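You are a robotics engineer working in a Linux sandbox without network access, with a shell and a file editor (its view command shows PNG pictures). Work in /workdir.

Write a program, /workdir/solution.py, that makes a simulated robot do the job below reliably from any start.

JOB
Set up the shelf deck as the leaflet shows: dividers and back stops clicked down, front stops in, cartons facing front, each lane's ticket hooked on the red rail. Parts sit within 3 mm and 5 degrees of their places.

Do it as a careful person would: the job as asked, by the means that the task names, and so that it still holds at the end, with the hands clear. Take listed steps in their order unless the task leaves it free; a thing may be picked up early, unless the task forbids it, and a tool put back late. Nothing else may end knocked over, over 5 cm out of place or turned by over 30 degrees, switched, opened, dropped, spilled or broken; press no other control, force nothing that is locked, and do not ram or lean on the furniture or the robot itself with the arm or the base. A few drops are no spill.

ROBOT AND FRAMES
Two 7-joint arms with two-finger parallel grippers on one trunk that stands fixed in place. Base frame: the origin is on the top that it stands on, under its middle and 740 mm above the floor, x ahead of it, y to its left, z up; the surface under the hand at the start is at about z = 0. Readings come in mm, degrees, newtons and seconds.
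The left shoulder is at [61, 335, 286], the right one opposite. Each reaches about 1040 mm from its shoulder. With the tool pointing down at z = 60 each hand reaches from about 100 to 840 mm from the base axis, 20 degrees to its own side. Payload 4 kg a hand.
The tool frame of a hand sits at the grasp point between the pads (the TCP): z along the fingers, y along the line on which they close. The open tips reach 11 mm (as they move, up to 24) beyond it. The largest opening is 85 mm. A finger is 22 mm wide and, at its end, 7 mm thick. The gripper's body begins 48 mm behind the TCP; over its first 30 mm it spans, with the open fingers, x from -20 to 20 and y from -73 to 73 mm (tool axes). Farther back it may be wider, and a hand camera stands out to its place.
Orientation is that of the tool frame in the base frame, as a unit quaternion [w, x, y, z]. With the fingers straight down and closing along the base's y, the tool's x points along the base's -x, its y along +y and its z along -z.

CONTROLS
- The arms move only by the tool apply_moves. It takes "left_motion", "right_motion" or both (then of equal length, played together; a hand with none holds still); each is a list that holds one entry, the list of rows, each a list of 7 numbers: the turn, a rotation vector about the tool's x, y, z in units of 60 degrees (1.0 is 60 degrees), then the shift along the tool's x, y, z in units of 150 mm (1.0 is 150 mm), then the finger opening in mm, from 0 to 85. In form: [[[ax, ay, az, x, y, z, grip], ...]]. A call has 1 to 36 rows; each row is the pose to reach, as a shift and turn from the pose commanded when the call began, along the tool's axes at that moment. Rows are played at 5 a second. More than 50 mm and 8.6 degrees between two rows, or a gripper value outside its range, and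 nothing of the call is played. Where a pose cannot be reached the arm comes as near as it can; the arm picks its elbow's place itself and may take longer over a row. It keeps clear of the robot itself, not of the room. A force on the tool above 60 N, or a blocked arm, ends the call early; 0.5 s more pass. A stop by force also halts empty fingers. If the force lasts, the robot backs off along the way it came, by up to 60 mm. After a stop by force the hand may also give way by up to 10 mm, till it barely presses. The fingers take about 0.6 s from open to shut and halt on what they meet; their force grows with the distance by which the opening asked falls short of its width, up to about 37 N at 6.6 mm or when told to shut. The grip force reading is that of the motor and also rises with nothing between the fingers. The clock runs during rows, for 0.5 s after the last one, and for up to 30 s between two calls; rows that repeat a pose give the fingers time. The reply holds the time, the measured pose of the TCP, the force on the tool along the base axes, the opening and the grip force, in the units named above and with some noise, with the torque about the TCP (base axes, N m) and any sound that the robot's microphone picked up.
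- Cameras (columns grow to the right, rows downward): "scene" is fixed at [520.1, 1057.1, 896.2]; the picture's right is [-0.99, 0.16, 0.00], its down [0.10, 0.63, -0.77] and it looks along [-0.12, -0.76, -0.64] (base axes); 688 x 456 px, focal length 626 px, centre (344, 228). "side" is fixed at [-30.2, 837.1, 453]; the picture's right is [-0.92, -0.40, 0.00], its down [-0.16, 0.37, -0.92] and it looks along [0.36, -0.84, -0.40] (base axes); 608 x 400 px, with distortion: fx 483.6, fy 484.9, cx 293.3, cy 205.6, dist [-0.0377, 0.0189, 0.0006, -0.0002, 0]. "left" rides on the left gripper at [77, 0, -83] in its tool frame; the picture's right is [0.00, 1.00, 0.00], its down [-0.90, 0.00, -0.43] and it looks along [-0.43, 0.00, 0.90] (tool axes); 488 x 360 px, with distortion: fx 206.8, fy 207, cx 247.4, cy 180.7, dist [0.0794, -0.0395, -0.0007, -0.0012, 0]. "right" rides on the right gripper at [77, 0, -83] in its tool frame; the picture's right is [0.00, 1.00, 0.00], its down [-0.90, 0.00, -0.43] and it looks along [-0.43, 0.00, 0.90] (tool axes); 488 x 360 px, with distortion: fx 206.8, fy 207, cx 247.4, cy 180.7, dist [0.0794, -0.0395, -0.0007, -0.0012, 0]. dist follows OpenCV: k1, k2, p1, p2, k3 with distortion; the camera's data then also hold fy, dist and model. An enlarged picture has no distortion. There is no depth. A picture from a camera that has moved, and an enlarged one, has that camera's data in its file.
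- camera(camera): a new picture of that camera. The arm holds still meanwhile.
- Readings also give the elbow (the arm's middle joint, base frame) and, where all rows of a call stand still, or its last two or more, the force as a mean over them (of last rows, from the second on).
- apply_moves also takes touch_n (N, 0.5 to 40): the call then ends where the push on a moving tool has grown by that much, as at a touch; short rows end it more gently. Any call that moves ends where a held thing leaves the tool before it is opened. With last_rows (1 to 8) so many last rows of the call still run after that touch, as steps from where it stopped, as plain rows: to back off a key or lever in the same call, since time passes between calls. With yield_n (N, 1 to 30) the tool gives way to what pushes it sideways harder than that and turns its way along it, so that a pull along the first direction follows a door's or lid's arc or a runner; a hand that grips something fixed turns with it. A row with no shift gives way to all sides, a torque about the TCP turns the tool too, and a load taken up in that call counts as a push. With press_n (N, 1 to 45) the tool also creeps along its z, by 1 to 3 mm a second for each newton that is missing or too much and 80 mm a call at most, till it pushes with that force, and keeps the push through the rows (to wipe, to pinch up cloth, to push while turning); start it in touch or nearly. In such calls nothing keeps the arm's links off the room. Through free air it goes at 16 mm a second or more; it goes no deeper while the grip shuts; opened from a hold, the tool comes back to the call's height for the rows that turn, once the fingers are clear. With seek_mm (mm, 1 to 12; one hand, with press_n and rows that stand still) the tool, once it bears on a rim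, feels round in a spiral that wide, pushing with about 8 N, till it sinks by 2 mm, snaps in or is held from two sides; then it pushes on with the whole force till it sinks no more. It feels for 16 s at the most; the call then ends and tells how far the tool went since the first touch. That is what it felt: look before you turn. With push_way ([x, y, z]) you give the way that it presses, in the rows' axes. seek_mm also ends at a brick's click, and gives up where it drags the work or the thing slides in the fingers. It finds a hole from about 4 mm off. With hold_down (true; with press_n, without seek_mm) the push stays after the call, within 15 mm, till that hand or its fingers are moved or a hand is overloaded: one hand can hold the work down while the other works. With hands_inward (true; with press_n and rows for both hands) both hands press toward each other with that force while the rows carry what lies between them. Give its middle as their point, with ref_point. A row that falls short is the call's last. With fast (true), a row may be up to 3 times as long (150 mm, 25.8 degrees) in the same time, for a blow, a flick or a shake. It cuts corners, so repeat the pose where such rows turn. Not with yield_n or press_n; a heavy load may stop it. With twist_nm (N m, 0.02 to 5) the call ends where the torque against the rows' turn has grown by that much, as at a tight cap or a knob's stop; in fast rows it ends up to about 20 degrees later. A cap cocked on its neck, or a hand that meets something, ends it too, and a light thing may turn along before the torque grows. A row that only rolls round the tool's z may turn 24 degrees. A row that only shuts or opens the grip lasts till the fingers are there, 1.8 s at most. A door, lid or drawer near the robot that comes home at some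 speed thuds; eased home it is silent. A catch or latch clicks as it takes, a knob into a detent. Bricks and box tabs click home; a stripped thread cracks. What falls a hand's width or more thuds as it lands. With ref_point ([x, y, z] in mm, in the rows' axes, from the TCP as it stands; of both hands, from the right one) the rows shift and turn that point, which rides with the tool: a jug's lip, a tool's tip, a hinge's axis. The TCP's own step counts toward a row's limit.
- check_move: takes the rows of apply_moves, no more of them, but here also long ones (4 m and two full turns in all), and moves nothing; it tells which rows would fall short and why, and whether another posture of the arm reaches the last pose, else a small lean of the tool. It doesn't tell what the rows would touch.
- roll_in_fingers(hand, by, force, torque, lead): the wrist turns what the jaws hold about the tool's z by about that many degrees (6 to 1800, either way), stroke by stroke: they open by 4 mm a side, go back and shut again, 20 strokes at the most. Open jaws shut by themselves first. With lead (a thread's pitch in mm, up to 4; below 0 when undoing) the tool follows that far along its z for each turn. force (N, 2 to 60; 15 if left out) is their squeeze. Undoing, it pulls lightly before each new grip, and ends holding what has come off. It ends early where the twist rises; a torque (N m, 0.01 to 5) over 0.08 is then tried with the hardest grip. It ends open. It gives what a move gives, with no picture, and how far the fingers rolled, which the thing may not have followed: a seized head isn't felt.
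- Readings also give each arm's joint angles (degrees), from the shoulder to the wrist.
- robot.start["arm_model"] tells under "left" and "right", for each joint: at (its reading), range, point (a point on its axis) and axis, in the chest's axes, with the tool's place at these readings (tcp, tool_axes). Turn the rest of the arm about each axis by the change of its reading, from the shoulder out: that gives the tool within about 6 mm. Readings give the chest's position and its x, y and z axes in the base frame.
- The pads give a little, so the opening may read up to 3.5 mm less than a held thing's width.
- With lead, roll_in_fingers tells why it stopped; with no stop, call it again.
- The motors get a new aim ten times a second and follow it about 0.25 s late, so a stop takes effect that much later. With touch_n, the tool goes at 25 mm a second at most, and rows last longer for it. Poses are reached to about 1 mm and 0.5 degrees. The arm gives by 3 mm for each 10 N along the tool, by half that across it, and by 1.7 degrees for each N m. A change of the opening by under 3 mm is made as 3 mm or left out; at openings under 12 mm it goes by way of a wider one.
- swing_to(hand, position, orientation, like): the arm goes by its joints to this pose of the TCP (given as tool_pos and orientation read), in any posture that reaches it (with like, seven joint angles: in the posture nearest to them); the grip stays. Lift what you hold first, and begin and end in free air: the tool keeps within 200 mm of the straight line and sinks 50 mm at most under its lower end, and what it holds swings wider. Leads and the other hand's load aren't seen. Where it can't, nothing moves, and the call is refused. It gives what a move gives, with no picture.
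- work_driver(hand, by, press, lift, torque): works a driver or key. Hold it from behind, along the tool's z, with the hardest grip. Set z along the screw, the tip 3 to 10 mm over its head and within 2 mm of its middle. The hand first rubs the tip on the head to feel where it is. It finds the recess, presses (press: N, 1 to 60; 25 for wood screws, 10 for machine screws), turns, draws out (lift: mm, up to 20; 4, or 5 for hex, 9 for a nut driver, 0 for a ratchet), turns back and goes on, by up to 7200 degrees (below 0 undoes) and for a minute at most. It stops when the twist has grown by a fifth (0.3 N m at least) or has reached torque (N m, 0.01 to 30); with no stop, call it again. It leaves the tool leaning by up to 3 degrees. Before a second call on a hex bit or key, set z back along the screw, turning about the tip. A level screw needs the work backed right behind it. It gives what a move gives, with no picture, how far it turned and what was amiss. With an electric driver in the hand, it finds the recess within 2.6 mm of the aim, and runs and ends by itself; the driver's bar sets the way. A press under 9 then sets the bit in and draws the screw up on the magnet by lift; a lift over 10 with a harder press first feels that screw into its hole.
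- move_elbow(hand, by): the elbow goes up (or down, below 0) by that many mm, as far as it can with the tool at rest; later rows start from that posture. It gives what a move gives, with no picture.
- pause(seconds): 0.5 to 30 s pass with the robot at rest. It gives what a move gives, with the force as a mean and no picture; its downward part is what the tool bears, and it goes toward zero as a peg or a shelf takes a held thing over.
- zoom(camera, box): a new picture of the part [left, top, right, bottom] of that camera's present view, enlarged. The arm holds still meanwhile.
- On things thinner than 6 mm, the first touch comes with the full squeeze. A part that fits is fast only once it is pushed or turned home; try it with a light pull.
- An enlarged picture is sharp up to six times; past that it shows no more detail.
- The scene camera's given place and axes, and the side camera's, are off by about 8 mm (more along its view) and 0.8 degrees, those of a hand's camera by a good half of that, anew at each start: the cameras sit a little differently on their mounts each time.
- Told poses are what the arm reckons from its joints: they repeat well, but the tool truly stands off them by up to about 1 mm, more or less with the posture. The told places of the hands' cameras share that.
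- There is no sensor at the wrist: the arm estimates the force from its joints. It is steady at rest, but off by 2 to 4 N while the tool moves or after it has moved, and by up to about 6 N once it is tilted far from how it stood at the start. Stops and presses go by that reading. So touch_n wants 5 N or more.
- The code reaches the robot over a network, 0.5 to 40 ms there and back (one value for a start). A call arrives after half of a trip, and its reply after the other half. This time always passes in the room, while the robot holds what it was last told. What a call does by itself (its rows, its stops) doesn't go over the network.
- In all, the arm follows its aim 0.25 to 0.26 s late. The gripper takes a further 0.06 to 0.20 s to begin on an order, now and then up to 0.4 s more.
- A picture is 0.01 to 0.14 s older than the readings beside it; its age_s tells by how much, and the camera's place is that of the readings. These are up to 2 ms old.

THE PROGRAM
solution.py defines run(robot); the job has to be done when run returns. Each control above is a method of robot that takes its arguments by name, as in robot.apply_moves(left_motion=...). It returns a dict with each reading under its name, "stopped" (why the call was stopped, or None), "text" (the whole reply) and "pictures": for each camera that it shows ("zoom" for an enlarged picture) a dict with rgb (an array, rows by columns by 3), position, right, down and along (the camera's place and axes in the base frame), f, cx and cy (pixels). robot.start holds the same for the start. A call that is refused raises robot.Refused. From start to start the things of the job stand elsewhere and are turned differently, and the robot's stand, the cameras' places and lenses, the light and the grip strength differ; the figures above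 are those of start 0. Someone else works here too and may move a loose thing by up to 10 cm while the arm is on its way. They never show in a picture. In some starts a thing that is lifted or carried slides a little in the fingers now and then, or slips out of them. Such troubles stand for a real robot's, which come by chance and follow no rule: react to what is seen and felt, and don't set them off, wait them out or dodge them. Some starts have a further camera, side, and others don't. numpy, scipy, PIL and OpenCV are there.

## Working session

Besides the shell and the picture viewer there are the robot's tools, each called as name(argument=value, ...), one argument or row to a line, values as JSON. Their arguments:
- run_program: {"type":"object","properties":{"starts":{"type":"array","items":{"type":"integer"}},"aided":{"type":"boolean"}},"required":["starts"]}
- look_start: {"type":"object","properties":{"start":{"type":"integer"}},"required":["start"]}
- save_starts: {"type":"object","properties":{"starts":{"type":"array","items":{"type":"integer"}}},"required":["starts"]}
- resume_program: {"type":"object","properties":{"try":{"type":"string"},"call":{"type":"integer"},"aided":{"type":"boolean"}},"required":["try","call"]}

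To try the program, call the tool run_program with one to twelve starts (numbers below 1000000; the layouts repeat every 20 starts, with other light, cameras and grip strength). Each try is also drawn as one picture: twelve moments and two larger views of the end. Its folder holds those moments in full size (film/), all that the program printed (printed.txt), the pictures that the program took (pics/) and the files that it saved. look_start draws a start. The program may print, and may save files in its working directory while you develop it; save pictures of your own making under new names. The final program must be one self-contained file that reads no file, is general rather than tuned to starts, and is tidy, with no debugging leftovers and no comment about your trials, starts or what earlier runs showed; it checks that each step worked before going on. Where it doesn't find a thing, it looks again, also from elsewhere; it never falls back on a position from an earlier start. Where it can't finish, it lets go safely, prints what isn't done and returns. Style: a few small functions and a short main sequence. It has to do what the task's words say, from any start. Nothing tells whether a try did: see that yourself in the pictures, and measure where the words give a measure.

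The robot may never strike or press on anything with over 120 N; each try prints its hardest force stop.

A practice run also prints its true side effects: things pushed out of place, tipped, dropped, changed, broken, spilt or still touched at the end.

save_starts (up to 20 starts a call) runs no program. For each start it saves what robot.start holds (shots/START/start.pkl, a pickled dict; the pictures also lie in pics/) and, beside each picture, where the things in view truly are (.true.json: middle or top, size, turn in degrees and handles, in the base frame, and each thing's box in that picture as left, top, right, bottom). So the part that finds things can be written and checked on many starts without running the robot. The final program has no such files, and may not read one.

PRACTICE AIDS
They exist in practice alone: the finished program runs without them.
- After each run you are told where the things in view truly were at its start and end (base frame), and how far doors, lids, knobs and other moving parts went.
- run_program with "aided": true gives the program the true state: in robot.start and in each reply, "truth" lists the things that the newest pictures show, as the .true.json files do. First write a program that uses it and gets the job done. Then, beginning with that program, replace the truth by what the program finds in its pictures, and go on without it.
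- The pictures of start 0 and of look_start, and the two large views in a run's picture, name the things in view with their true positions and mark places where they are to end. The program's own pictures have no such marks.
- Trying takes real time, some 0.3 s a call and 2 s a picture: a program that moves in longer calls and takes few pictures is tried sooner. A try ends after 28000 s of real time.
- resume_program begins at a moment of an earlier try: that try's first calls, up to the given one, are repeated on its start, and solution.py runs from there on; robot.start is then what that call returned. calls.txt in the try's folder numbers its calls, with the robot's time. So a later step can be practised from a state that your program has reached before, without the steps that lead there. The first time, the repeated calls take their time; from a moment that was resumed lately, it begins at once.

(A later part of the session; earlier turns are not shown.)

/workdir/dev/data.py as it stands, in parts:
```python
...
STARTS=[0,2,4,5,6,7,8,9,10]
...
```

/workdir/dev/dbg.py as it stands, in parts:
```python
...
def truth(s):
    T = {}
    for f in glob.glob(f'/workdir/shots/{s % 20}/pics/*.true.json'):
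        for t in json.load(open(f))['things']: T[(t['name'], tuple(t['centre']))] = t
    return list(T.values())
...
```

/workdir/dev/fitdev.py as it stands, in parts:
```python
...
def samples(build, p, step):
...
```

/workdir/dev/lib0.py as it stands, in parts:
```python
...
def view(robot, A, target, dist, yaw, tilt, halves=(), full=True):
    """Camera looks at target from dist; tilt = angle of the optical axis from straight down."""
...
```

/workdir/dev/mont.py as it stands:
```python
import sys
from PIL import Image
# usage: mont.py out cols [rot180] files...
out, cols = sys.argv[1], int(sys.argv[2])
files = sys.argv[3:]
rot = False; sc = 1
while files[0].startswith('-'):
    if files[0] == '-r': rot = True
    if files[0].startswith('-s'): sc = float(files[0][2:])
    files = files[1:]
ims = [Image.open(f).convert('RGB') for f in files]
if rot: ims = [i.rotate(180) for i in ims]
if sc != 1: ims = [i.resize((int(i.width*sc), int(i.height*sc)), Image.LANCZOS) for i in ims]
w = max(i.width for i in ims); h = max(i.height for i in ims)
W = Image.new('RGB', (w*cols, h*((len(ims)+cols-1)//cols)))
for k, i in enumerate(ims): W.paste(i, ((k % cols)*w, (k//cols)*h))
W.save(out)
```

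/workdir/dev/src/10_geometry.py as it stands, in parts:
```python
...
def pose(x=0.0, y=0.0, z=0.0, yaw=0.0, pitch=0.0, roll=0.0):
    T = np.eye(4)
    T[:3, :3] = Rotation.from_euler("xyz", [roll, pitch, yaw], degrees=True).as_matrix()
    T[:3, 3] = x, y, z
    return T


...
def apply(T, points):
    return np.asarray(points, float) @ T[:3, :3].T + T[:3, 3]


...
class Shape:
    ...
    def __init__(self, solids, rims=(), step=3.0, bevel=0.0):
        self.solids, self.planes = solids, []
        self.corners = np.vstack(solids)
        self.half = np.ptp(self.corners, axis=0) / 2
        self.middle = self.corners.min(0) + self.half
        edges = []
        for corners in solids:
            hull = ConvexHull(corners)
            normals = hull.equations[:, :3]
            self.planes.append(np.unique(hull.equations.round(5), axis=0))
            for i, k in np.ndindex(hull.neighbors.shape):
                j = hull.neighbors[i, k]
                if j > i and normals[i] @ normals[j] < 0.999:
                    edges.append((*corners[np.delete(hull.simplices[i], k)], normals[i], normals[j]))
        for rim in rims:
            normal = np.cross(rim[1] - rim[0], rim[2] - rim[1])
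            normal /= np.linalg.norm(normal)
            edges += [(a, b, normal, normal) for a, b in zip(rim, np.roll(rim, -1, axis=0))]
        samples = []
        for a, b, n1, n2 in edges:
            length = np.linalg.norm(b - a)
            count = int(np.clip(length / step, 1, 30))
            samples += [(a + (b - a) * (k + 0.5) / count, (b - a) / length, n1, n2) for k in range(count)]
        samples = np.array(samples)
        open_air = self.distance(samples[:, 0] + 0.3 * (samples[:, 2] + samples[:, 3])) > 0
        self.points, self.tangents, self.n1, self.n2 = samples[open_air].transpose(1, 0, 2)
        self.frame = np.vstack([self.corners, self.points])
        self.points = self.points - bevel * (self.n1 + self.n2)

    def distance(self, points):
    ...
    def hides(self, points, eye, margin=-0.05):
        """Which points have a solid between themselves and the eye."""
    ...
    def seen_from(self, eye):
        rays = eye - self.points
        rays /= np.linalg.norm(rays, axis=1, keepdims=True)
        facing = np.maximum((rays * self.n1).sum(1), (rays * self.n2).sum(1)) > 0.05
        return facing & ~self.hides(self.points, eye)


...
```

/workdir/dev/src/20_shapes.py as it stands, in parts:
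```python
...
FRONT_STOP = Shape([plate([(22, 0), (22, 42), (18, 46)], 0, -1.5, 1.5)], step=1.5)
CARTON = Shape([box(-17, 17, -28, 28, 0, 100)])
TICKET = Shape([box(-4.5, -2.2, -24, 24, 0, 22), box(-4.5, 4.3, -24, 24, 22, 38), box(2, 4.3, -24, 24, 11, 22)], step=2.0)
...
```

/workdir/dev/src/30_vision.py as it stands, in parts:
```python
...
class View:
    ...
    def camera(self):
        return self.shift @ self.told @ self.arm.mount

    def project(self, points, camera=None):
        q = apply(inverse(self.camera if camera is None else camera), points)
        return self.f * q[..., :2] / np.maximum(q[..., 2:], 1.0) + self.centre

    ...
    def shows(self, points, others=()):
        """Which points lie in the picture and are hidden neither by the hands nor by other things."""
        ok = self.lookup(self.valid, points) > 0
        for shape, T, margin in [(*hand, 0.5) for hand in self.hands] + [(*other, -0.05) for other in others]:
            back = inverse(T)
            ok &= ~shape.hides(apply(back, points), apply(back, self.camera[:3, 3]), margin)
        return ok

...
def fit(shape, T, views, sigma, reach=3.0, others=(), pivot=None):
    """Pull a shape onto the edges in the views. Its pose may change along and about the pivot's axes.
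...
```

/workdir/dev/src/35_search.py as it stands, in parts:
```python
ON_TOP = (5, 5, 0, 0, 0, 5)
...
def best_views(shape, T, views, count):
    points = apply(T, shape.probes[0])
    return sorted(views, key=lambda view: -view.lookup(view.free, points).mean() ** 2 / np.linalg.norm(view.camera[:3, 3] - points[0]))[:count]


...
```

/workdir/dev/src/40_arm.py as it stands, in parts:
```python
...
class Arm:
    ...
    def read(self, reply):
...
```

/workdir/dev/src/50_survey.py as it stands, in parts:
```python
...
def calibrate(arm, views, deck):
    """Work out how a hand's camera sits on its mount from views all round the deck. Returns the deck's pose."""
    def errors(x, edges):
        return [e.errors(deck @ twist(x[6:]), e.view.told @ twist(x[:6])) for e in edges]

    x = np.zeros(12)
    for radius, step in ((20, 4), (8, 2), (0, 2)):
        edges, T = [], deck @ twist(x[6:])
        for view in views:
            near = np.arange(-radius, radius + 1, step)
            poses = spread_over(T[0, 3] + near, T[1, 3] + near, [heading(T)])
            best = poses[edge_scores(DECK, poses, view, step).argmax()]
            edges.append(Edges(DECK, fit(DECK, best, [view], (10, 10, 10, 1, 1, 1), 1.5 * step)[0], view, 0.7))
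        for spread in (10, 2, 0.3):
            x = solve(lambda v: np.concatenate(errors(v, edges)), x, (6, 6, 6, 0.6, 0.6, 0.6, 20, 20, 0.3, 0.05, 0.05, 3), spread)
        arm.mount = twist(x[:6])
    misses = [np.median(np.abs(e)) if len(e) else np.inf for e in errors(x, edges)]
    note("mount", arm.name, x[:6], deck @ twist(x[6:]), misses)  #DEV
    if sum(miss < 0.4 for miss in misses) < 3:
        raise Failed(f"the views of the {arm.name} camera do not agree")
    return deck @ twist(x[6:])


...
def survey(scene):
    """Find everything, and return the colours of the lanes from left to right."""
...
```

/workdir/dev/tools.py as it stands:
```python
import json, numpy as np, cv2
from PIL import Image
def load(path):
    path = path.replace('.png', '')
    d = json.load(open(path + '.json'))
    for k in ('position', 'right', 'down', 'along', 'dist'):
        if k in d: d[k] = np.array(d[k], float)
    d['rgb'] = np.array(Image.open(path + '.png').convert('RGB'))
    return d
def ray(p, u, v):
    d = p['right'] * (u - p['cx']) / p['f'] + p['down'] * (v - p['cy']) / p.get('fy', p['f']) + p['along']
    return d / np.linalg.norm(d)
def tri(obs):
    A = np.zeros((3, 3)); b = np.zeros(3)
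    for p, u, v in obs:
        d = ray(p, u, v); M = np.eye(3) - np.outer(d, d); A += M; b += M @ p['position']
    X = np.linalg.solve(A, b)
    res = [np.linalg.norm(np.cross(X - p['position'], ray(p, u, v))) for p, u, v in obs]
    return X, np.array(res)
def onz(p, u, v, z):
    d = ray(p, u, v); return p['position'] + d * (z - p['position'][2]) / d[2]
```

```bash
cd /workdir && cat dev/src/60* dev/src/70* dev/src/90*
```

```text
# ---------------------------------------------------------------- choosing a grasp

PICK_SLACK, PUT_SLACK = 10, 5
Plan = collections.namedtuple("Plan", "part arm grasp final_grasp goal")


def cheapest(options, surcharge):
    """Of (cost, option) pairs, the pair that is cheapest with a surcharge which is dear to work out."""
    best = np.inf, None
    for cost, option in sorted(options, key=lambda pair: pair[0]):
        if cost < best[0] and cost + (extra := surcharge(option)) < best[0]:
            best = cost + extra, option
    return best


def crowding(scene, part, grasp, T, slack):
    """How tight it is for the opened hand round a part at a pose; endless where it would touch something."""
    tool, hand = T @ grasp.pose, hand_shape(grasp.opening(slack))
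    floor = min(apply(tool, shape.corners)[:, 2].min() for shape in (hand, hand_shape(round(grasp.width))))
    if floor < 0.4 or gap_between(hand, tool, [(part.shape, T)], 1) < 1:
        return np.inf
    gap = 12.0
    for rise in (0, 30):
        gap = gap_between(hand, raised(tool, rise), scene.bodies(part) + scene.posts, gap)
    return 8 * (1 - gap / 12) ** 2 + 2 * (floor < 3) if gap > 1.2 else np.inf


def within_reach(arm, grasps, T):
    """The grasps by which an arm can take a part at a pose, or bring it there, each with its cost."""
    costs = {}
    for grasp in grasps:
        tool = T @ grasp.pose
        lean = np.degrees(np.arccos(np.clip(-tool[2, 2], -1, 1)))
        if lean < 62:
            costs[grasp] = grasp.cost / 2 + (lean / 25) ** 2 + (arm.strain(tool) + arm.strain(raised(tool, 110))) / 2
    return {grasp: cost for grasp, cost in costs.items() if cost < np.inf}


def meeting(scene, giver, grasp, next_grasp):
    """The cost and the part's pose for passing it from one hand to the other."""
    hands = [(hand_shape(g.opening(2 * PICK_SLACK)), g.pose) for g in (grasp, next_grasp)]
    if gap_between(*hands[0], hands[1:], 14) < 14:
        return np.inf, None
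    a, b = grasp.pose[:3, 2], next_grasp.pose[:3, 2]
    level = np.eye(4)
    level[:3, :3] = Rotation.align_vectors([[0, giver.side, 0], [0, 0, -1]], [b - a, a + b + 0.01], [np.inf, 1])[0].as_matrix()
    level[:3, 3] = -level[:3, :3] @ (grasp.pose[:3, 3] + next_grasp.pose[:3, 3]) / 2
    options = []
    for yaw, pitch, roll in itertools.product((-30, 0, 30), (-50, -25, 0, 25), (-15, 0, 15)):
        T = pose(scene.deck.pose[0, 3] + 40, 0, 270, yaw, pitch, roll) @ level
        strain = giver.strain(T @ grasp.pose) + giver.other.strain(T @ next_grasp.pose)
        options.append((strain + (yaw ** 2 + pitch ** 2 + roll ** 2) / 40 ** 2, T))
    return min(options, key=lambda option: option[0])


def plan(scene, parts, goals):
    """Choose a part, an arm, a grasp and one of the (cost, pose) goals; and a change of hands where that is needed."""
    grasps = parts[0].kind.grasps
    holder = next((arm for arm in scene.arms if arm.load), None)
    if holder:
        picks = {(holder.load, holder): {holder.grasp: 0.0}}
    else:
        picks = {(part, arm): within_reach(arm, grasps, part.pose) for part in parts for arm in scene.arms}
    puts = {(k, arm): within_reach(arm, [arm.grasp] if arm.load else grasps, goal)
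            for k, (_, goal) in enumerate(goals) for arm in scene.arms}
    at_pick = functools.cache(lambda part, grasp: 0 if holder else crowding(scene, part, grasp, part.pose, PICK_SLACK))
    at_put = functools.cache(lambda part, grasp, k: crowding(scene, part, grasp, goals[k][1], PUT_SLACK))

    def surcharge(p):
        cost = at_pick(p.part, p.grasp)
        if cost < np.inf:
            cost += at_put(p.part, p.final_grasp, p.goal)
        if cost < np.inf and p.final_grasp is not p.grasp:
            cost += meeting(scene, p.arm, p.grasp, p.final_grasp)[0]
        return cost

    total, best = cheapest([(cost + puts[k, arm][grasp] + goals[k][0], Plan(part, arm, grasp, grasp, k))
                            for (part, arm), costs in picks.items() for grasp, cost in costs.items()
                            for k in range(len(goals)) if grasp in puts[k, arm]], surcharge)
    if total > 22:
        passes = [(18 + cost + later + goals[k][0], Plan(part, arm, grasp, final, k))
                  for (part, arm), costs in picks.items() for grasp, cost in costs.items()
                  for k in range(len(goals)) for final, later in puts[k, arm.other].items()
                  if grasp.pose[:3, 2] @ final.pose[:3, 2] < 0.2 and 18 + cost + later < min(total, 36)]
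        total, best = min((total, best), cheapest(passes, surcharge), key=lambda pair: pair[0])
    if not best:
        raise Failed(f"there is no way to bring the {parts[0].kind.name} to its place")
    note("plan", best.part.kind.name, best.part.colour, best.part.pose, best.arm.name, "total", total, "w", best.grasp.width, "pick", best.part.pose @ best.grasp.pose @ DOWN, "put", goals[best.goal][1] @ best.final_grasp.pose @ DOWN, "HANDOVER" * (best.grasp is not best.final_grasp), "crowd", at_pick(best.part, best.grasp), at_put(best.part, best.final_grasp, best.goal))  #DEV
    return best._replace(goal=goals[best.goal][1])
# ---------------------------------------------------------------- handling the parts

def anchored(scene, view):
    """A view whose camera is set right by the deck in it, which takes out the arm's own error."""
    T, quality = fit(DECK, scene.deck.pose, [view], (0.6, 0.6, 0.4, 0.05, 0.05, 0.1), 1.5, scene.bodies(scene.deck))
    note("   anchor", view.arm.name, quality, T[:3, 3] - scene.deck.pose[:3, 3])  #DEV
    if quality > 0.3:
        view.shift = scene.deck.pose @ inverse(T)
    return view


def watch(scene, arm, part):
    """Bring a free hand's camera to where it sees much of a part; tell whether it is there."""
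    points, hindrances = apply(part.pose, part.shape.points), scene.bodies(part) + arm.other.bodies()

    def sight(T):
        camera = T @ arm.eye
        seen = ~np.any([s.hides(apply(inverse(U), points), apply(inverse(U), camera[:3, 3])) for s, U in hindrances], axis=0)
        q = apply(inverse(camera), points[seen])
        uv = q[:, :2] / np.maximum(q[:, 2:], 1)
        uv = uv[(np.abs(uv) < 0.5).all(1)]
        return cv2.contourArea(cv2.convexHull(uv.astype(np.float32))) * len(uv) / len(points) if len(uv) > 2 else 0

    spots = [arm.viewpoint(part.middle, azimuth, 62, 330) for azimuth in range(0, 360, 20)]
    options = [(sight(T) / (1 + 0.2 * arm.strain(T)), T) for T in spots if arm.strain(T) < 4]
    present = sight(arm.tool)
    for merit, T in sorted(options, key=lambda option: -option[0])[:7]:
        if present > 0.55 * merit:
            break
        hand = hand_shape(85), T
        if gap_between(*hand, scene.bodies(), 25) >= 25 and gap_between(*hand, arm.other.bodies(), 45) >= 45 and go(scene, arm, T):
            return True
    return present > 0


def close_views(scene, arm, part, around):
    """Enlarged views of a part and of some points near it, by the hand at work and by the other."""
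    arms = [arm] + [arm.other] * watch(scene, arm.other, part)
    return [a.look(np.vstack([part.corners, around]), 12) for a in arms]


def measure_hold(scene, arm, views):
    """Find how a part really sits between the fingers."""
    part, others = arm.load, scene.bodies(arm.load)
    pivot = arm.tool @ pose(z=tip_reach(arm.grasp.width) - 10)
    sigma = (2, 0.8, 2, 0.6, 4, 0.6)
    slides = np.array([pivot @ pose(x, 0, z, pitch=turn) @ inverse(pivot) @ part.pose
                       for x in range(-12, 13, 2) for z in range(-6, 19, 2) for turn in range(-30, 31, 3)])
    likeliest = slides[sum(edge_scores(part.shape, slides, view, 2) for view in views).argmax()]
    fits = [fit(part.shape, T, views, sigma, 2.5, others, pivot) for T in (part.pose, likeliest)]
    T, quality = fits[1] if fits[1][1] > fits[0][1] + 0.06 else fits[0]
    note("  hold", [(q, untwist(inverse(pivot) @ U @ inverse(part.pose) @ pivot)) for U, q in fits])  #DEV
    shot("hold " + part.kind.name, views, [(part.shape, T), (DECK, scene.deck.pose)])  #DEV
    if quality > 0.3:
        part.pose = T
    if part.kind.prints:
        face_front(scene, part, views, 0.2)
    arm.grasp = Grasp(inverse(part.pose) @ arm.tool, arm.grasp.width)


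def grip(arm, part, width):
    """Close on a part, gently if it is soft."""
    arm.fingers(width - 2.5 if part.kind.soft else 0)
    if not arm.holds():
        arm.play([arm.tool] * 2)
    note("  grip", arm.gap, arm.squeeze, arm.force)  #DEV
    if not arm.holds() or abs(arm.gap - width) > 3.5:
        arm.fingers(min(85, max(arm.gap, width) + PICK_SLACK))
        raise Failed(f"the {arm.name} hand missed the {part.kind.name}")
    held = inverse(arm.tool) @ part.pose
    arm.load, arm.grasp = part, Grasp(inverse(held), width)


def release(arm, slack):
    opening, arm.load = arm.grasp.opening(slack), None
    arm.fingers(opening)


def pick(scene, arm, part, grasp):
    """Look at a part once more from above, and take it."""
    arm.grip = 85
    tool = part.pose @ grasp.pose
    travel(scene, arm, scene.overhead([(hand_shape(grasp.opening(PICK_SLACK)), tool)], tool))
    view = arm.look(part.corners, 25)
    T, quality = fit(part.shape, part.pose, [view], (3, 3, 0.3, 0.2, 0.2, 3), 3.5, scene.bodies(part), pose(*part.middle))
    note("  seen", quality, T[:3, 3] - part.pose[:3, 3], offset(T, part.pose)[1])  #DEV
    shot("pick " + part.kind.name, [view, arm.look()], [(part.shape, T)])  #DEV
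    if quality < 0.35:
        raise Missing(part)
    part.pose = T
    arm.grip, tool = grasp.opening(PICK_SLACK), T @ grasp.pose
    arm.play([raised(tool, arm.tool[2, 3] - tool[2, 3])] * 3 + arm.line(arm.tool, raised(tool, 12), 30))
    arm.move(tool, 6)
    note("  at", untwist(inverse(tool) @ arm.tool))  #DEV
    grip(arm, part, grasp.width)
    arm.play(arm.line(arm.tool, raised(arm.tool, 24), 8))


def hand_over(scene, giver, grasp):
    """Pass the part in one hand to the other, which takes it by another grasp."""
    taker, part = giver.other, giver.load
    travel(scene, giver, meeting(scene, giver, giver.grasp, grasp)[1] @ giver.grasp.pose)
    taker.grip = 85
    if not go(scene, taker, part.pose @ grasp.pose @ pose(z=-70)):
        raise Failed(f"the hands cannot meet to pass the {part.kind.name}")
    measure_hold(scene, giver, [arm.look(part.corners, 15) for arm in (giver, taker)])
    taker.grip, tool = grasp.opening(2 * PICK_SLACK), part.pose @ grasp.pose
    taker.play(taker.line(taker.tool, tool @ pose(z=-70)) * 2 + taker.line(tool @ pose(z=-70), tool, 15))
    note("  taker at", untwist(inverse(tool) @ taker.tool))  #DEV
    grip(taker, part, grasp.width)
    release(giver, 2 * PICK_SLACK)
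    giver.move(giver.tool @ pose(z=-70), 20)
    giver.grip = 85
    park(scene, giver)


def height_over(arm, goal):
    return arm.load.pose[2, 3] - goal[2, 3]


def push_home(arm, goal):
    """From just over its place, lower a part by touch, feel for the hole if it lands on the rim, and click it down."""
    kind = arm.load.kind
    arm.move(raised(goal, -1.5) @ arm.grasp.pose, 4, touch_n=7)
    note("  touch", height_over(arm, goal), (arm.load.pose[:3, 3] - goal[:3, 3])[:2], arm.force)  #DEV
    clicked = False
    if height_over(arm, goal) > 3.5 and not kind.soft:
        clicked = arm.press(12, seek_mm=3)
        note("  SOUGHT", height_over(arm, goal), (arm.load.pose[:3, 3] - goal[:3, 3])[:2], arm.force)  #DEV
        arm.press(2)
    if height_over(arm, goal) > 3.5:
        raise Failed(f"the {kind.name} does not go in")
    if kind.clicks:
        for force in (22, 34, 45):
            clicked = clicked or arm.press(force)
        note("  pressed", clicked, height_over(arm, goal), arm.force)  #DEV
        arm.press(2)
        if not clicked:
            raise Failed(f"the {kind.name} does not click")


def put(scene, arm, goal):
    """Line the held part up over its place, seat it and let go."""
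    part, kind = arm.load, arm.load.kind
    hover = goal @ pose(-3 * kind.soft, 0, kind.hover)
    travel(scene, arm, hover @ arm.grasp.pose)
    views = close_views(scene, arm, part, apply(goal, kind.shape.corners))
    measure_hold(scene, arm, [anchored(scene, view) for view in views])
    if offset(part.pose, hover)[1] > 40 or crowding(scene, part, arm.grasp, goal, PUT_SLACK) == np.inf:
        raise Failed(f"the {kind.name} sits awkwardly in the hand")
    gate = raised(goal, kind.entry + 5) @ arm.grasp.pose
    hover = hover @ arm.grasp.pose
    arm.play(arm.line(arm.tool, hover) * 1 + arm.line(hover, gate, 12), **({"touch_n": 7} if kind.soft else {}))
    note("  gate", untwist(inverse(gate) @ arm.tool))  #DEV
    push_home(arm, goal)
    release(arm, PUT_SLACK)
    arm.move(scene.overhead(arm.bodies(), arm.tool), 25)


def sits(scene, arm, part, seat):
    """Look whether a part sits at a place on the deck."""
    arm.fingers(85)
    part.pose = seat
    views = [anchored(scene, view) for view in close_views(scene, arm, part, part.corners)]
    part.pose, quality = fit(part.shape, seat, views, (2, 2, 2, 2, 2, 2), 3, scene.bodies(part), seat @ pose(*part.shape.middle))
    distance, angle = offset(*(T @ pose(*part.shape.middle) for T in (seat, part.pose)))
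    note("  sits", quality, untwist(inverse(seat) @ part.pose), distance, angle)  #DEV
    shot("sits " + part.kind.name, views, [(part.shape, part.pose), (DECK, scene.deck.pose)])  #DEV
    if quality < 0.3:
        raise Missing(part)
    return distance < 2.7 and angle < 4.5
# ---------------------------------------------------------------- the job

def steps(lanes):
    """The leaflet's steps in their order: a kind of part, its colour if that matters, and its place on the deck."""
    outer_first = [(lanes[k], LANES[k]) for k in (0, 2, 1)]
    return ([(DIVIDERS, None, pose(0, y, DECK_TOP)) for y in DIVIDER_LINES]
            + [(BACK_STOPS, None, pose(32, y, DECK_TOP)) for y in LANES]
            + [(FRONT_STOPS, None, pose(-62.1, y, DECK_TOP - 10)) for y in LANES]
            + [(CARTONS, colour, pose(x, y, DECK_TOP)) for x in (-6.5, -42) for colour, y in outer_first]
            + [(TICKETS, colour, pose(-84.5, y, DECK_TOP - 10)) for colour, y in outer_first])


def install(scene, kind, colour, seat):
    """Bring a part to its seat."""
    parts = [t for t in scene.things if t.kind is kind and t.seat is None and colour in (None, t.colour)]
    goals = [(0, seat)] + kind.two_sided * [(0, seat @ HALF_TURN)] + kind.soft * [(6, raised(seat, 13))]
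    part, arm, grasp, final_grasp, goal = plan(scene, parts, goals)
    pick(scene, arm, part, grasp)
    if final_grasp is not grasp:
        hand_over(scene, arm, final_grasp)
        arm = arm.other
    put(scene, arm, goal)
    if not sits(scene, arm, part, raised(goal, seat[2, 3] - goal[2, 3])):
        note("NOT SEATED")
    part.seat = part.pose


def run(robot):
    robot = Counted(robot)  #DEV
    scene = Scene(robot)
    try:
        scene.lanes = survey(scene)
        for kind, colour, place in steps(scene.lanes):
            if any(t.seat is not None and t.kind is kind and np.linalg.norm(t.seat[:3, 3] - (scene.deck.pose @ place)[:3, 3]) < 9 for t in scene.things): continue  #DEV
            keep(scene)  #DEV
            install(scene, kind, colour, scene.deck.pose @ place)
    except Failed as trouble:
        note("FAILED", trouble)  #DEV
        print("Not done:", trouble)
        return
    for arm in scene.arms:
        park(scene, arm)
```

View /workdir/start0/pics/000_scene.png

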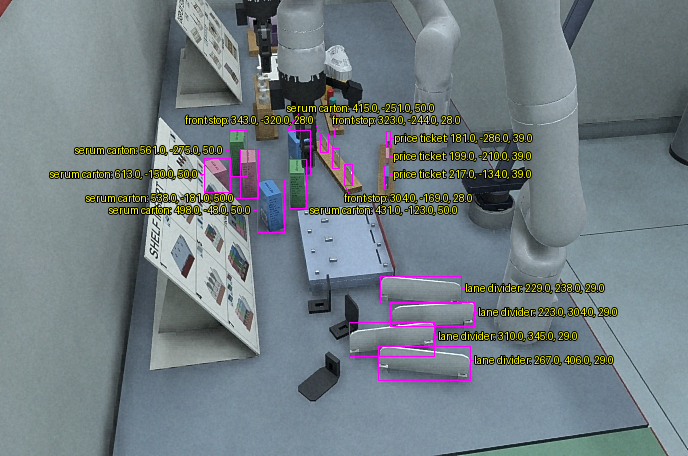

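```bash
cd /workdir && cat dev/t15.py dev/t12.py dev/data.py dev/dbg.py; ls runs/012_start0 | tr '\n' ' '
```

```text
import sys; sys.path.insert(0,'dev')
from data import *
import dbg
# carton bevel from the pick views of run 012
st=pickle.load(open('runs/012_start0/state422.pkl','rb')); st0=pickle.load(open('runs/012_start0/state066.pkl','rb'))
arm=FakeArm(st['mounts'][1])
fs=sorted(glob.glob('runs/012_start0/pics/*_right.png'))[-6:]
zs=sorted(glob.glob('runs/012_start0/pics/*_zoom.png'))
V=[vload([z for z in zs if z<f][-1],arm) for f in fs]
C=[T for n,c,T,_ in st0['things'] if n=='carton']
for b in (0,.2,.4,.6,.8):
    sh=Shape([box(-17,17,-28,28,0,100)],bevel=b); out=[]
    for v in V:
        T0=min(C,key=lambda T:np.linalg.norm(T[:2,3]-v.hands[0][1][:2,3]))
        T,q=fit(sh,T0,[v],(3,3,3,.01,.01,3),3.5); e=Edges(sh,T,v,.7).errors(T)
        out.append((T[2,3],np.abs(e).mean(),q))
    print(b,np.array(out).T.round(2).tolist())
"""offline take_stock on the survey runs"""
import sys; sys.path.insert(0,'dev')
import dbg
from data import *
verbose='-v' in sys.argv
def nt(*a):
    if verbose or a[0] in('mount','   panel'): print(*[xyz(v).round(1) if isinstance(v,np.ndarray) and v.shape==(4,4) else (round(float(v),2) if isinstance(v,(float,np.floating)) else v) for v in a])
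dbg.note=nt
def nolook(*a,**k): print('LOOK AGAIN'); return []
dbg.look_about=nolook
ims=[]
for s in [int(a) for a in sys.argv[1:] if a!='-v']:
    D,w,z=survey(s); t=time.time()
    for n in ('left','right'):
        arm=w[n][0].arm; arm.mount=np.eye(4); arm.name=n
        deck=calibrate(arm,z[n][:4],pose(D[0][0,3]+6,D[0][1,3]-5,0,.5))
    print('calib',round(time.time()-t,1)); t=time.time()
    sc=Scene.__new__(Scene); sc.things=[]; sc.deck=sc.add(DECKS,deck)
    V=w['left'][:6]+w['right']
    try: take_stock(sc,V)
    except Failed as e: print('FAILED',e)
    tr=truth(s); txt=''
    for th in sc.things:
        c=[t_ for t_ in tr if th.kind.name in t_['name']]
        if c:
            b=min(c,key=lambda t_:np.linalg.norm(th.middle[:2]-t_['centre'][:2])); per=180 if th.kind.two_sided else 360
            txt+=' %s%.1f/%.0f'%(th.kind.name[:2],np.linalg.norm(th.middle[:2]-b['centre'][:2]),(heading(th.pose)-b['yaw']-90+per/2)%per-per/2 if th.kind is not DIVIDERS else (heading(th.pose)-b['yaw']+45)%90-45)
    print(s,txt,round(time.time()-t,1),lane_order(z['left'][-1],sc.things[1].pose,sc.bodies(sc.things[1])))
    ims+=[overlay(v,sc.bodies()) for v in (w['left'][0],w['left'][4],w['right'][3],w['right'][4])]
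sheet(ims,'view/a.png')
"""Load a survey run, calibrated."""
import sys; sys.path.insert(0,'/workdir/dev')
from dbg import *
import t4, io, contextlib, re
def survey(s, run='010'):
    d=f'/workdir/runs/{run}_start{s}'
    fs=[f for f in sorted(glob.glob(d+'/pics/*.png')) if '/000_' not in f]
    arms={'left':FakeArm(),'right':FakeArm()}; whole={'left':[],'right':[]}; zooms={'left':[],'right':[]}
    for f in fs:
        n=f.split('_')[-1][:-4]
        if n!='zoom': cur=n; whole[n].append(vload(f,arms[n]))
        else: zooms[cur].append(vload(f,arms[cur]))
    cache=f'/workdir/view/cal_{run}_{s}.pkl'
    if not os.path.exists(cache):
        x=[float(v) for v in re.search(r'deck \[(.*?)\]',open(d+'/printed.txt').read()).group(1).split()]
        with contextlib.redirect_stdout(io.StringIO()):
            D=[t4.calib(arms[n],zooms[n][:4],pose(x[0],x[1])) for n in arms]
        pickle.dump((D,[a.mount for a in arms.values()]),open(cache,'wb'))
    D,M=pickle.load(open(cache,'rb'))
    for a,m in zip(arms.values(),M): a.mount=m
    return D,whole,zooms
STARTS=[0,2,4,5,6,7,8,9,10]
if __name__=='__main__':
    for s in STARTS:
        D,w,z=survey(s); print(s,xyz(D[0]),xyz(D[1]),untwist(w['left'][0].arm.mount),untwist(w['right'][0].arm.mount))
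"""Offline helpers: load the program's parts and its pictures."""
import glob, json, os, sys, time, pickle
os.environ['OMP_NUM_THREADS'] = '1'; os.environ['OPENBLAS_NUM_THREADS'] = '1'
for f in sorted(glob.glob('/workdir/dev/src/*.py')):
    exec(compile(open(f).read(), f, 'exec'))
def note(*a): pass
def shot(*a): pass
def keep(*a): pass
from tools import load
from types import SimpleNamespace as NS
np.set_printoptions(precision=2, suppress=True, linewidth=170)
TOOL_CAM = np.eye(4); TOOL_CAM[:3, :3] = Rotation.from_matrix(np.c_[[0, 1, 0], [-0.9022, 0, -0.4313], [-0.4313, 0, 0.9022]]).as_matrix(); TOOL_CAM[:3, 3] = [76.6, 0, -83.5]
class FakeArm:
    def __init__(s, mount=None, gap=85): s.mount = np.eye(4) if mount is None else mount; s.gap = gap; s.tool = np.eye(4); s.other = NS(gap=85, tool=pose(-2000, 0, -2000))
def vload(path, arm):
    p = load(path); T = np.eye(4); T[:3, :3] = Rotation.from_matrix(np.c_[p['right'], p['down'], p['along']]).as_matrix(); T[:3, 3] = p['position']
    arm.tool = T @ inverse(TOOL_CAM)
    return View(p, arm)
def overlay(view, items, hand=False, gamma=0.7, up=1):
    im = np.ascontiguousarray((255 * (view.rgb / 255.) ** gamma).astype(np.uint8))
    if up != 1: im = cv2.resize(im, None, fx=up, fy=up, interpolation=cv2.INTER_CUBIC)
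    if hand: items = list(items) + [(*view.hands[0], (0, 255, 255))]
    for it in items:
        shape, T = it[:2]; col = it[2] if len(it) > 2 else (255, 255, 0)
        ok = shape.seen_from(apply(inverse(T), view.camera[:3, 3]))
        for u, v in np.rint((view.project(apply(T, shape.points[ok])) + .5) * up - .5).astype(int):
            if 0 <= u < im.shape[1] and 0 <= v < im.shape[0]: im[v, u] = col
    return im
def sheet(ims, name, cols=4):
    ims = [i if i.ndim == 3 else np.dstack([i] * 3) for i in ims]
    ims = [i if i.dtype == np.uint8 else (np.clip(i, 0, 1) * 255).astype(np.uint8) for i in ims]
    while len(ims) % cols: ims.append(ims[0] * 0)
    cv2.imwrite(name, np.ascontiguousarray(np.vstack([np.hstack(ims[i:i + cols]) for i in range(0, len(ims), cols)])[..., ::-1]))
def xyz(T): return np.r_[T[:3, 3], Rotation.from_matrix(T[:3, :3]).as_euler('xyz', degrees=True)[::-1]]
def truth(s):
    T = {}
    for f in glob.glob(f'/workdir/shots/{s % 20}/pics/*.true.json'):
        for t in json.load(open(f))['things']: T[(t['name'], tuple(t['centre']))] = t
    return list(T.values())
def oldmount(m):
    M = np.eye(4); M[:3, 3] = m[:3]; M[:3, :3] = Rotation.from_rotvec(np.radians(m[3:])).as_matrix().T; return M
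calls.txt film film.png log.txt pics printed.txt s070_pickdivider.jpg s080_holddivider.jpg s089_sitsdivider.jpg s093_pickdivider.jpg s101_holddivider.jpg s110_sitsdivider.jpg s114_pickdivider.jpg s122_holddivider.jpg s131_sitsdivider.jpg s137_pickdivider.jpg s147_holddivider.jpg s157_sitsdivider.jpg s161_pickbackstop.jpg s169_holdbackstop.jpg s182_sitsbackstop.jpg s186_pickbackstop.jpg s194_holdbackstop.jpg s204_sitsbackstop.jpg s208_pickbackstop.jpg s219_holdbackstop.jpg s232_holdbackstop.jpg s242_sitsbackstop.jpg s246_pickfrontstop.jpg s256_holdfrontstop.jpg s265_sitsfrontstop.jpg s269_pickfrontstop.jpg s277_holdfrontstop.jpg s286_sitsfrontstop.jpg s290_pickfrontstop.jpg s298_holdfrontstop.jpg s307_sitsfrontstop.jpg s311_pickcarton.jpg s319_holdcarton.jpg s326_sitscarton.jpg s330_pickcarton.jpg s341_holdcarton.jpg s351_sitscarton.jpg s355_pickcarton.jpg s363_holdcarton.jpg s370_sitscarton.jpg s374_pickcarton.jpg s384_holdcarton.jpg s391_sitscarton.jpg s395_pickcarton.jpg s412_holdcarton.jpg s422_sitscarton.jpg s426_pickcarton.jpg s434_holdcarton.jpg solution.py state066.pkl state089.pkl state110.pkl state131.pkl state157.pkl state182.pkl state204.pkl state242.pkl state265.pkl state286.pkl state307.pkl state326.pkl state351.pkl state370.pkl state391.pkl state422.pkl 
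```

```bash
cd /workdir && python3 dev/mont.py view/a.png 1 runs/012_start0/s426_pickcarton.jpg runs/012_start0/s434_holdcarton.jpg runs/012_start0/s422_sitscarton.jpg && tail -25 runs/012_start0/log.txt | cut -c1-220
```

```text
 609 c410 537.0   go left [399.3 162.7 322.4] 4 [0.59 0.44] [88.8 55.6] [7.8 19.1 9.2 91.9 -33.1 90.7 -52.3] 683.0
 610 c412 537.0    anchor right 0.98 [-0.26 0.11 -0.45]
 610 c412 537.0    anchor left 1.00 [0.68 -0.57 0.06]
 610 c412 537.0   hold [[0.74 [0.51 -0.19 -0.99 0.32 0.08 0.16]] [0.74 [0.51 -0.19 -0.99 0.32 0.08 0.16]]]
 610 c412 537.0    print carton blue [309.8 7.6 140.2 -0.20 -0.33 0.42] 0.15 -0.30
 615 c413 540.9   gate [-0.29 0.18 0.06 -0.01 0.20 0.24]
 619 c414 543.8   touch 0.14 [0.05 -0.09] [-0.60 -2.00 3.5]
 624 c418 548.2    check: left hand would fall short: row 15, 16, 17, 18, 19 (row 15: joint 4 at its end (1 is at the shoulder); short by 4.0 mm and 130.0 degrees; another posture of the arm reaches the last pose)
 626 c420 551.0   go left [280.4 183.5 217.1] 9 [1.01 0.34] [51.1 55.2] [4.3 -2.00 14.6 142.1 -48.6 51.6 -54.7] 706.1
 627 c422 551.0    anchor right 1.00 [0.06 0.00 0.01]
 627 c422 551.0    anchor left 1.00 [0.24 -0.05 0.08]
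 627 c422 551.0   sits 0.86 [1.08 -0.38 -0.34 -0.38 -0.13 0.71] 1.02 0.81
 628 c422 551.0 plan carton green [430.8 -123.3 -0.00 -7.2 0.00 0.00] right total 13.2 w 56 pick [430.8 -123.3 107.6 172.8 0.00 0.00] put [311.3 69.9 154.6 -180.0 0.02 0.03]  crowd 0.00 5.2
 630 c424 553.3   go right [430.8 -123.3 171.2] 5 [0.96 0.35] [53.8 -37.0] [22.5 24.8 -8.9 102.2 4.8 53.6 -40.9] 668.0
 630 c425 553.3   seen 0.93 [-2.45 0.50 -1.80] 0.60
 633 c428 556.1   at [-0.17 0.09 -0.39 0.10 -0.08 -0.13]
 635 c429 557.5   grip 55.5 7.6 [-1.40 -0.20 1.20]
 641 c432 562.5   go right [308.4 70.0 261.3] 14 [0.50 0.28] [71.9 -58.0] [47.9 25.2 -15.4 83.7 6.9 71.9 -63.8] 667.1
 642 c434 562.5    anchor right 1.00 [0.63 -0.40 -0.09]
 642 c434 562.5    anchor left 1.00 [0.47 0.12 0.14]
 642 c434 562.5   hold [[0.75 [-0.53 -0.81 -0.17 0.25 0.42 2.12]] [0.74 [-0.78 -1.02 -0.60 -0.00 0.55 2.38]]]
 642 c434 562.5    print carton green [308.8 72.1 153.1 -2.02 -0.48 0.49] 0.00 -0.20
 647 c435 566.5   gate [-0.01 0.45 -1.89 -0.28 -0.11 0.22]
 649 c436 567.7   touch 39.8 [0.64 0.25] [-1.20 0.70 -1.70]
 649 c436 567.7 FAILED the carton does not go in
```

View /workdir/view/a.png

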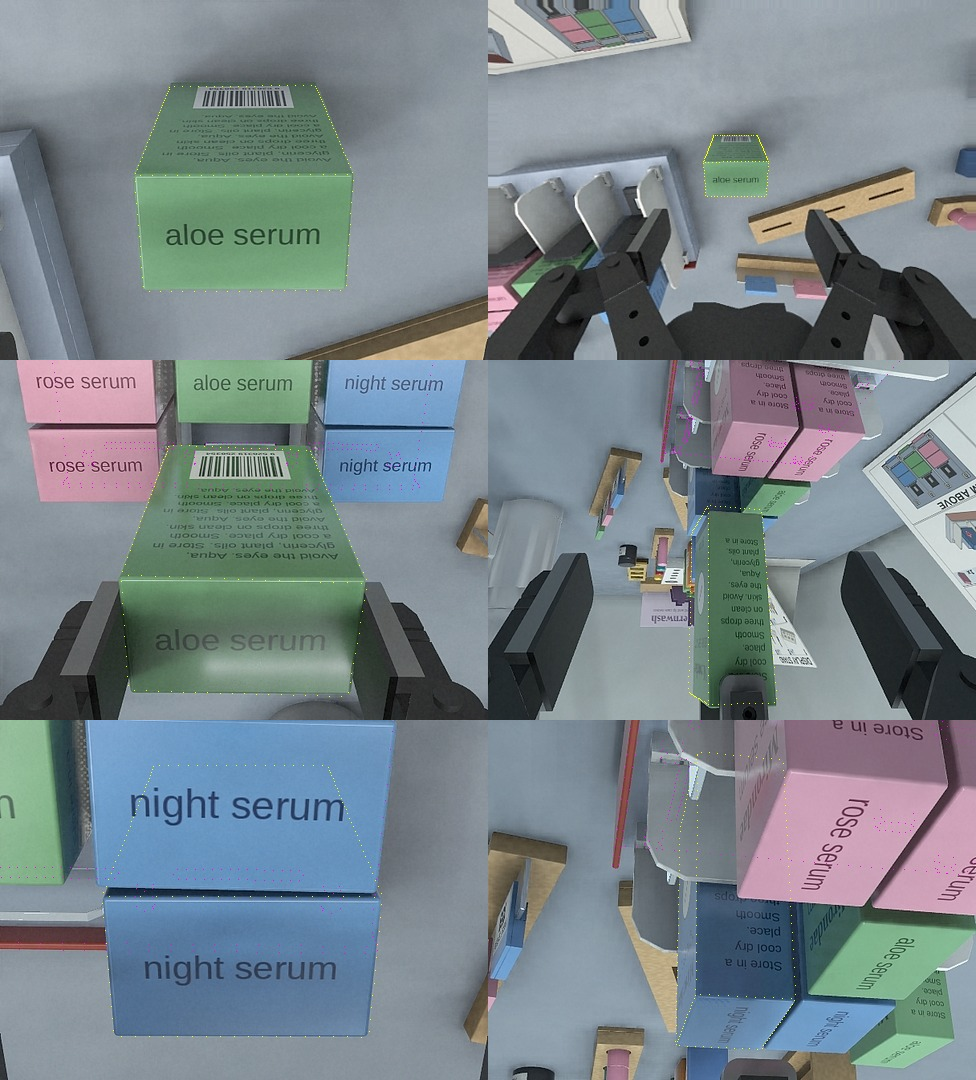

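```bash
cd /workdir && python3 - <<'E'
import re
p='dev/src/10_geometry.py'; s=open(p).read()
s=s.replace("""        self.points, self.tangents, self.n1, self.n2 = samples[open_air].transpose(1, 0, 2)
        self.frame = np.vstack([self.corners, self.points])
        self.points = self.points - bevel * (self.n1 + self.n2)
""","""        self.sharp, self.tangents, self.n1, self.n2 = samples[open_air].transpose(1, 0, 2)
        self.frame = np.vstack([self.corners, self.sharp])
        self.points = self.sharp - bevel * (self.n1 + self.n2)
""")
s=s.replace("return facing & ~self.hides(self.points, eye)","return facing & ~self.hides(self.sharp, eye)")
open(p,'w').write(s)
E
python3 dev/t15.py; python3 dev/t12.py 0 4 8
```

```text
0 [[-1.9, -2.07, -3.26, -1.73, -1.91, -1.89], [0.17, 0.2, 0.14, 0.13, 0.25, 0.16], [0.99, 0.94, 0.95, 0.99, 0.85, 0.96]]
0.2 [[-0.6, -1.16, -1.62, -0.17, -0.81, -0.62], [0.17, 0.2, 0.13, 0.13, 0.22, 0.16], [0.99, 0.93, 0.95, 0.99, 0.93, 1.0]]
0.4 [[0.76, 0.29, 0.08, 0.93, 0.36, 0.78], [0.15, 0.18, 0.12, 0.14, 0.18, 0.15], [0.99, 0.95, 0.99, 0.96, 0.93, 0.99]]
0.6 [[2.09, 1.82, 1.86, 2.17, 1.96, 2.2], [0.14, 0.16, 0.12, 0.16, 0.17, 0.15], [0.97, 0.96, 0.96, 0.88, 0.97, 1.0]]
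0.8 [[3.45, 3.3, 3.58, 3.11, 3.35, 3.58], [0.14, 0.16, 0.13, 0.15, 0.18, 0.16], [0.96, 0.98, 0.92, 0.85, 0.99, 1.0]]
mount left [-4.4  -5.25  3.07  0.18  0.24  0.42] [353.3  69.6   0.   -0.1   0.   -0. ] [np.float64(0.16179154817572677), np.float64(0.1460238508786647), np.float64(0.16729819524387723), np.float64(0.20379769328551292)]
mount right [-0.72  3.59 -9.58 -0.16 -0.33 -0.15] [353.5  69.7  -0.    0.    0.    0. ] [np.float64(0.21896032248466898), np.float64(0.18834020209879504), np.float64(0.1499004434477325), np.float64(0.1706226759495016)]
calib 1.9
   panel 0 [('pink', np.int64(649), np.float64(15.0)), ('green', np.int64(286), np.float64(3.0)), ('blue', np.int64(392), np.float64(-13.0))]
   panel -135 [('pink', np.int64(805), np.float64(19.0)), ('green', np.int64(349), np.float64(6.0)), ('blue', np.int64(506), np.float64(-11.5))]
0  ca0.1/1 ca0.4/1 ca0.7/0 ca0.5/-0 ca0.4/-0 ca0.9/1 di0.5/-0 di1.5/-0 di0.3/-0 di0.3/1 fr0.4/0 fr0.9/0 fr0.6/0 ti0.5/-0 ti0.7/-0 ti0.5/-0 19.2 ('pink', 'green', 'blue')
mount left [ 0.4   2.95  2.82 -0.1   0.07  0.19] [352.6  70.   -0.    0.1  -0.    0. ] [np.float64(0.20327046347594846), np.float64(0.3745343331383675), np.float64(0.2730058162610443), np.float64(0.27538218285110255)]
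mount right [-0.79  2.26  6.84  0.09  0.28 -0.19] [353.   70.1   0.    0.2   0.    0. ] [np.float64(0.21790283082913958), np.float64(0.17533225150473827), np.float64(0.16431634051028882), np.float64(0.16730964753044314)]
calib 1.9
   panel 0 [('pink', np.int64(614), np.float64(13.5)), ('green', np.int64(232), np.float64(1.0)), ('blue', np.int64(348), np.float64(-14.0))]
   panel -135 [('pink', np.int64(758), np.float64(17.0)), ('green', np.int64(309), np.float64(5.0)), ('blue', np.int64(475), np.float64(-12.0))]
4  ca0.6/1 ca0.9/0 ca0.4/0 ca0.6/-1 ca0.5/0 ca0.5/0 di1.1/0 di0.7/-0 di2.0/0 di1.3/-2 fr0.8/0 fr1.1/0 fr0.8/0 ti0.6/-1 ti1.3/0 ti0.6/-1 18.8 ('pink', 'green', 'blue')
mount left [10.48  4.98  6.48 -0.17 -0.16  0.41] [353.4  68.9   0.   -0.    0.   -0. ] [np.float64(0.13111025094468326), np.float64(0.19350333337010786), np.float64(0.15073920191337725), np.float64(0.2138141478622595)]
mount right [ 2.61  4.77 -9.49 -0.42  0.81 -0.26] [353.5  68.5  -0.    0.1   0.   -0. ] [np.float64(0.20058862545084946), np.float64(0.2574239610368403), np.float64(0.21077560896228703), np.float64(0.14275405790573104)]
calib 1.8
   panel 0 [('pink', np.int64(643), np.float64(15.0)), ('green', np.int64(250), np.float64(3.0)), ('blue', np.int64(380), np.float64(-13.0))]
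   panel -135 [('pink', np.int64(796), np.float64(19.0)), ('green', np.int64(333), np.float64(7.0)), ('blue', np.int64(485), np.float64(-11.0))]
8  ca1.4/0 ca1.4/1 ca1.0/1 ca1.9/-0 ca1.8/-1 ca2.0/-1 di1.1/0 di1.6/0 di0.8/-0 di1.0/-0 fr2.8/0 fr2.4/0 fr2.1/0 ti1.5/0 ti2.2/-0 ti1.9/-0 19.8 ('pink', 'green', 'blue')
```

```bash
cd /workdir && sed -i 's/CARTON = Shape(\[box(-17, 17, -28, 28, 0, 100)\])/CARTON = Shape([box(-17, 17, -28, 28, 0, 100)], bevel=0.33)/' dev/src/20_shapes.py && cat > dev/t16.py <<'E'
"""calibration accuracy: fit the cartons/dividers from their true poses in the whole views of each arm"""
import sys; sys.path.insert(0,'dev')
import dbg
from data import *
src=open('dev/src/50_survey.py').read()
import inspect
def mk(sig):
    s=src.replace("(6, 6, 6, 0.6, 0.6, 0.6, 20, 20, 0.3, 0.05, 0.05, 3)",repr(sig)); g=dict(dbg.__dict__); exec(s,g); return g['calibrate']
opts=[(6,6,6,.6,.6,.6,20,20,.3,.05,.05,3),(20,20,20,3,3,3,20,20,.3,.05,.05,3),(20,20,20,3,3,3,20,20,1,.2,.2,3),(20,20,20,3,3,3,20,20,5,1,1,3),(10,10,10,1,1,1,20,20,1,.05,.05,3)]
res={i:[] for i in range(len(opts))}
for s in STARTS:
    D,w,z=survey(s); tr=truth(s)
    deckt=[t for t in tr if 'deck' in t['name']]
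    for i,sig in enumerate(opts):
        cal=mk(sig); errs=[]
        for n in ('left','right'):
            arm=w[n][0].arm; arm.mount=np.eye(4); arm.name=n
            deck=cal(arm,z[n][:4],pose(D[0][0,3]+6,D[0][1,3]-5,0,.5))
        V=w['left'][:6]+w['right']
        for t in tr:
            if 'carton' in t['name']:
                T0=pose(*t['centre'][:2],0,t['yaw']+90); T,q=fit(CARTON,T0,best_views(CARTON,T0,V,5),ON_TOP,3)
                errs.append(np.linalg.norm((T-T0)[:2,3]))
        res[i].append(np.mean(errs))
for i in res: print(opts[i],np.array(res[i]).round(2),np.mean(res[i]).round(2))
E
python3 dev/t16.py
```

```text
(6, 6, 6, 0.6, 0.6, 0.6, 20, 20, 0.3, 0.05, 0.05, 3) [0.47 0.91 0.6  0.51 1.34 0.71 1.58 0.84 0.54] 0.83
(20, 20, 20, 3, 3, 3, 20, 20, 0.3, 0.05, 0.05, 3) [0.47 0.91 0.6  0.5  1.34 0.71 1.57 0.84 0.54] 0.83
(20, 20, 20, 3, 3, 3, 20, 20, 1, 0.2, 0.2, 3) [0.46 0.9  0.61 0.5  1.35 0.71 1.58 0.83 0.54] 0.83
(20, 20, 20, 3, 3, 3, 20, 20, 5, 1, 1, 3) [0.49 0.92 0.61 0.56 1.36 0.73 1.5  0.82 0.52] 0.84
(10, 10, 10, 1, 1, 1, 20, 20, 1, 0.05, 0.05, 3) [0.46 0.91 0.61 0.51 1.35 0.71 1.57 0.84 0.54] 0.83
```

```bash
cd /workdir && cat > dev/t17.py <<'E'
"""unwarp printed faces"""
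import sys; sys.path.insert(0,'dev')
from data import *
st=pickle.load(open('runs/012_start0/state422.pkl','rb')); st0=pickle.load(open('runs/012_start0/state066.pkl','rb'))
D,w,z=survey(0); V=w['left'][:6]+w['right']
def unwarp(T,x,ys,zs,view,k):
    y,zz=np.meshgrid(np.arange(ys[0],ys[1],np.sign(ys[1]-ys[0])/k),np.arange(zs[1],zs[0],-1/k))
    uv=view.project(apply(T,np.c_[np.full(y.size,x),y.ravel(),zz.ravel()])).reshape(*y.shape,2).astype(np.float32)
    im=cv2.remap(view.rgb,uv,None,cv2.INTER_CUBIC)
    for q in range(0,zs[1],10): im[min(int((zs[1]-q)*k),len(im)-1),:6]=(255,255,0)
    return im
def best(T,x,zc,n):
    def m(v):
        p=apply(T,[x,0,zc]); r=v.camera[:3,3]-p; d=np.linalg.norm(r)
        return np.sign(x)*T[:3,0]@r/d/d*v.shows(p[None]).mean()
    return sorted(V,key=m)[-n:]
ims=[]
for n,c,T,_ in st0['things']:
    if n=='carton':
        for x in (-17,17): ims+=[unwarp(T,x,(28,-28) if x<0 else (-28,28),(0,100),best(T,x,30,1)[0],2)]
A=np.hstack(ims)
ims=[]
for n,c,T,_ in st0['things']:
    if n=='ticket':
        for x in (-4.5,4.3): ims+=[unwarp(T,x,(28,-28) if x<0 else (-28,28),(-10,40),best(T,x,30,1)[0],4)]
cv2.imwrite('view/a.png',np.vstack([A,np.hstack(ims)])[...,::-1])
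E
python3 dev/t17.py
```

```text
(no output)
```

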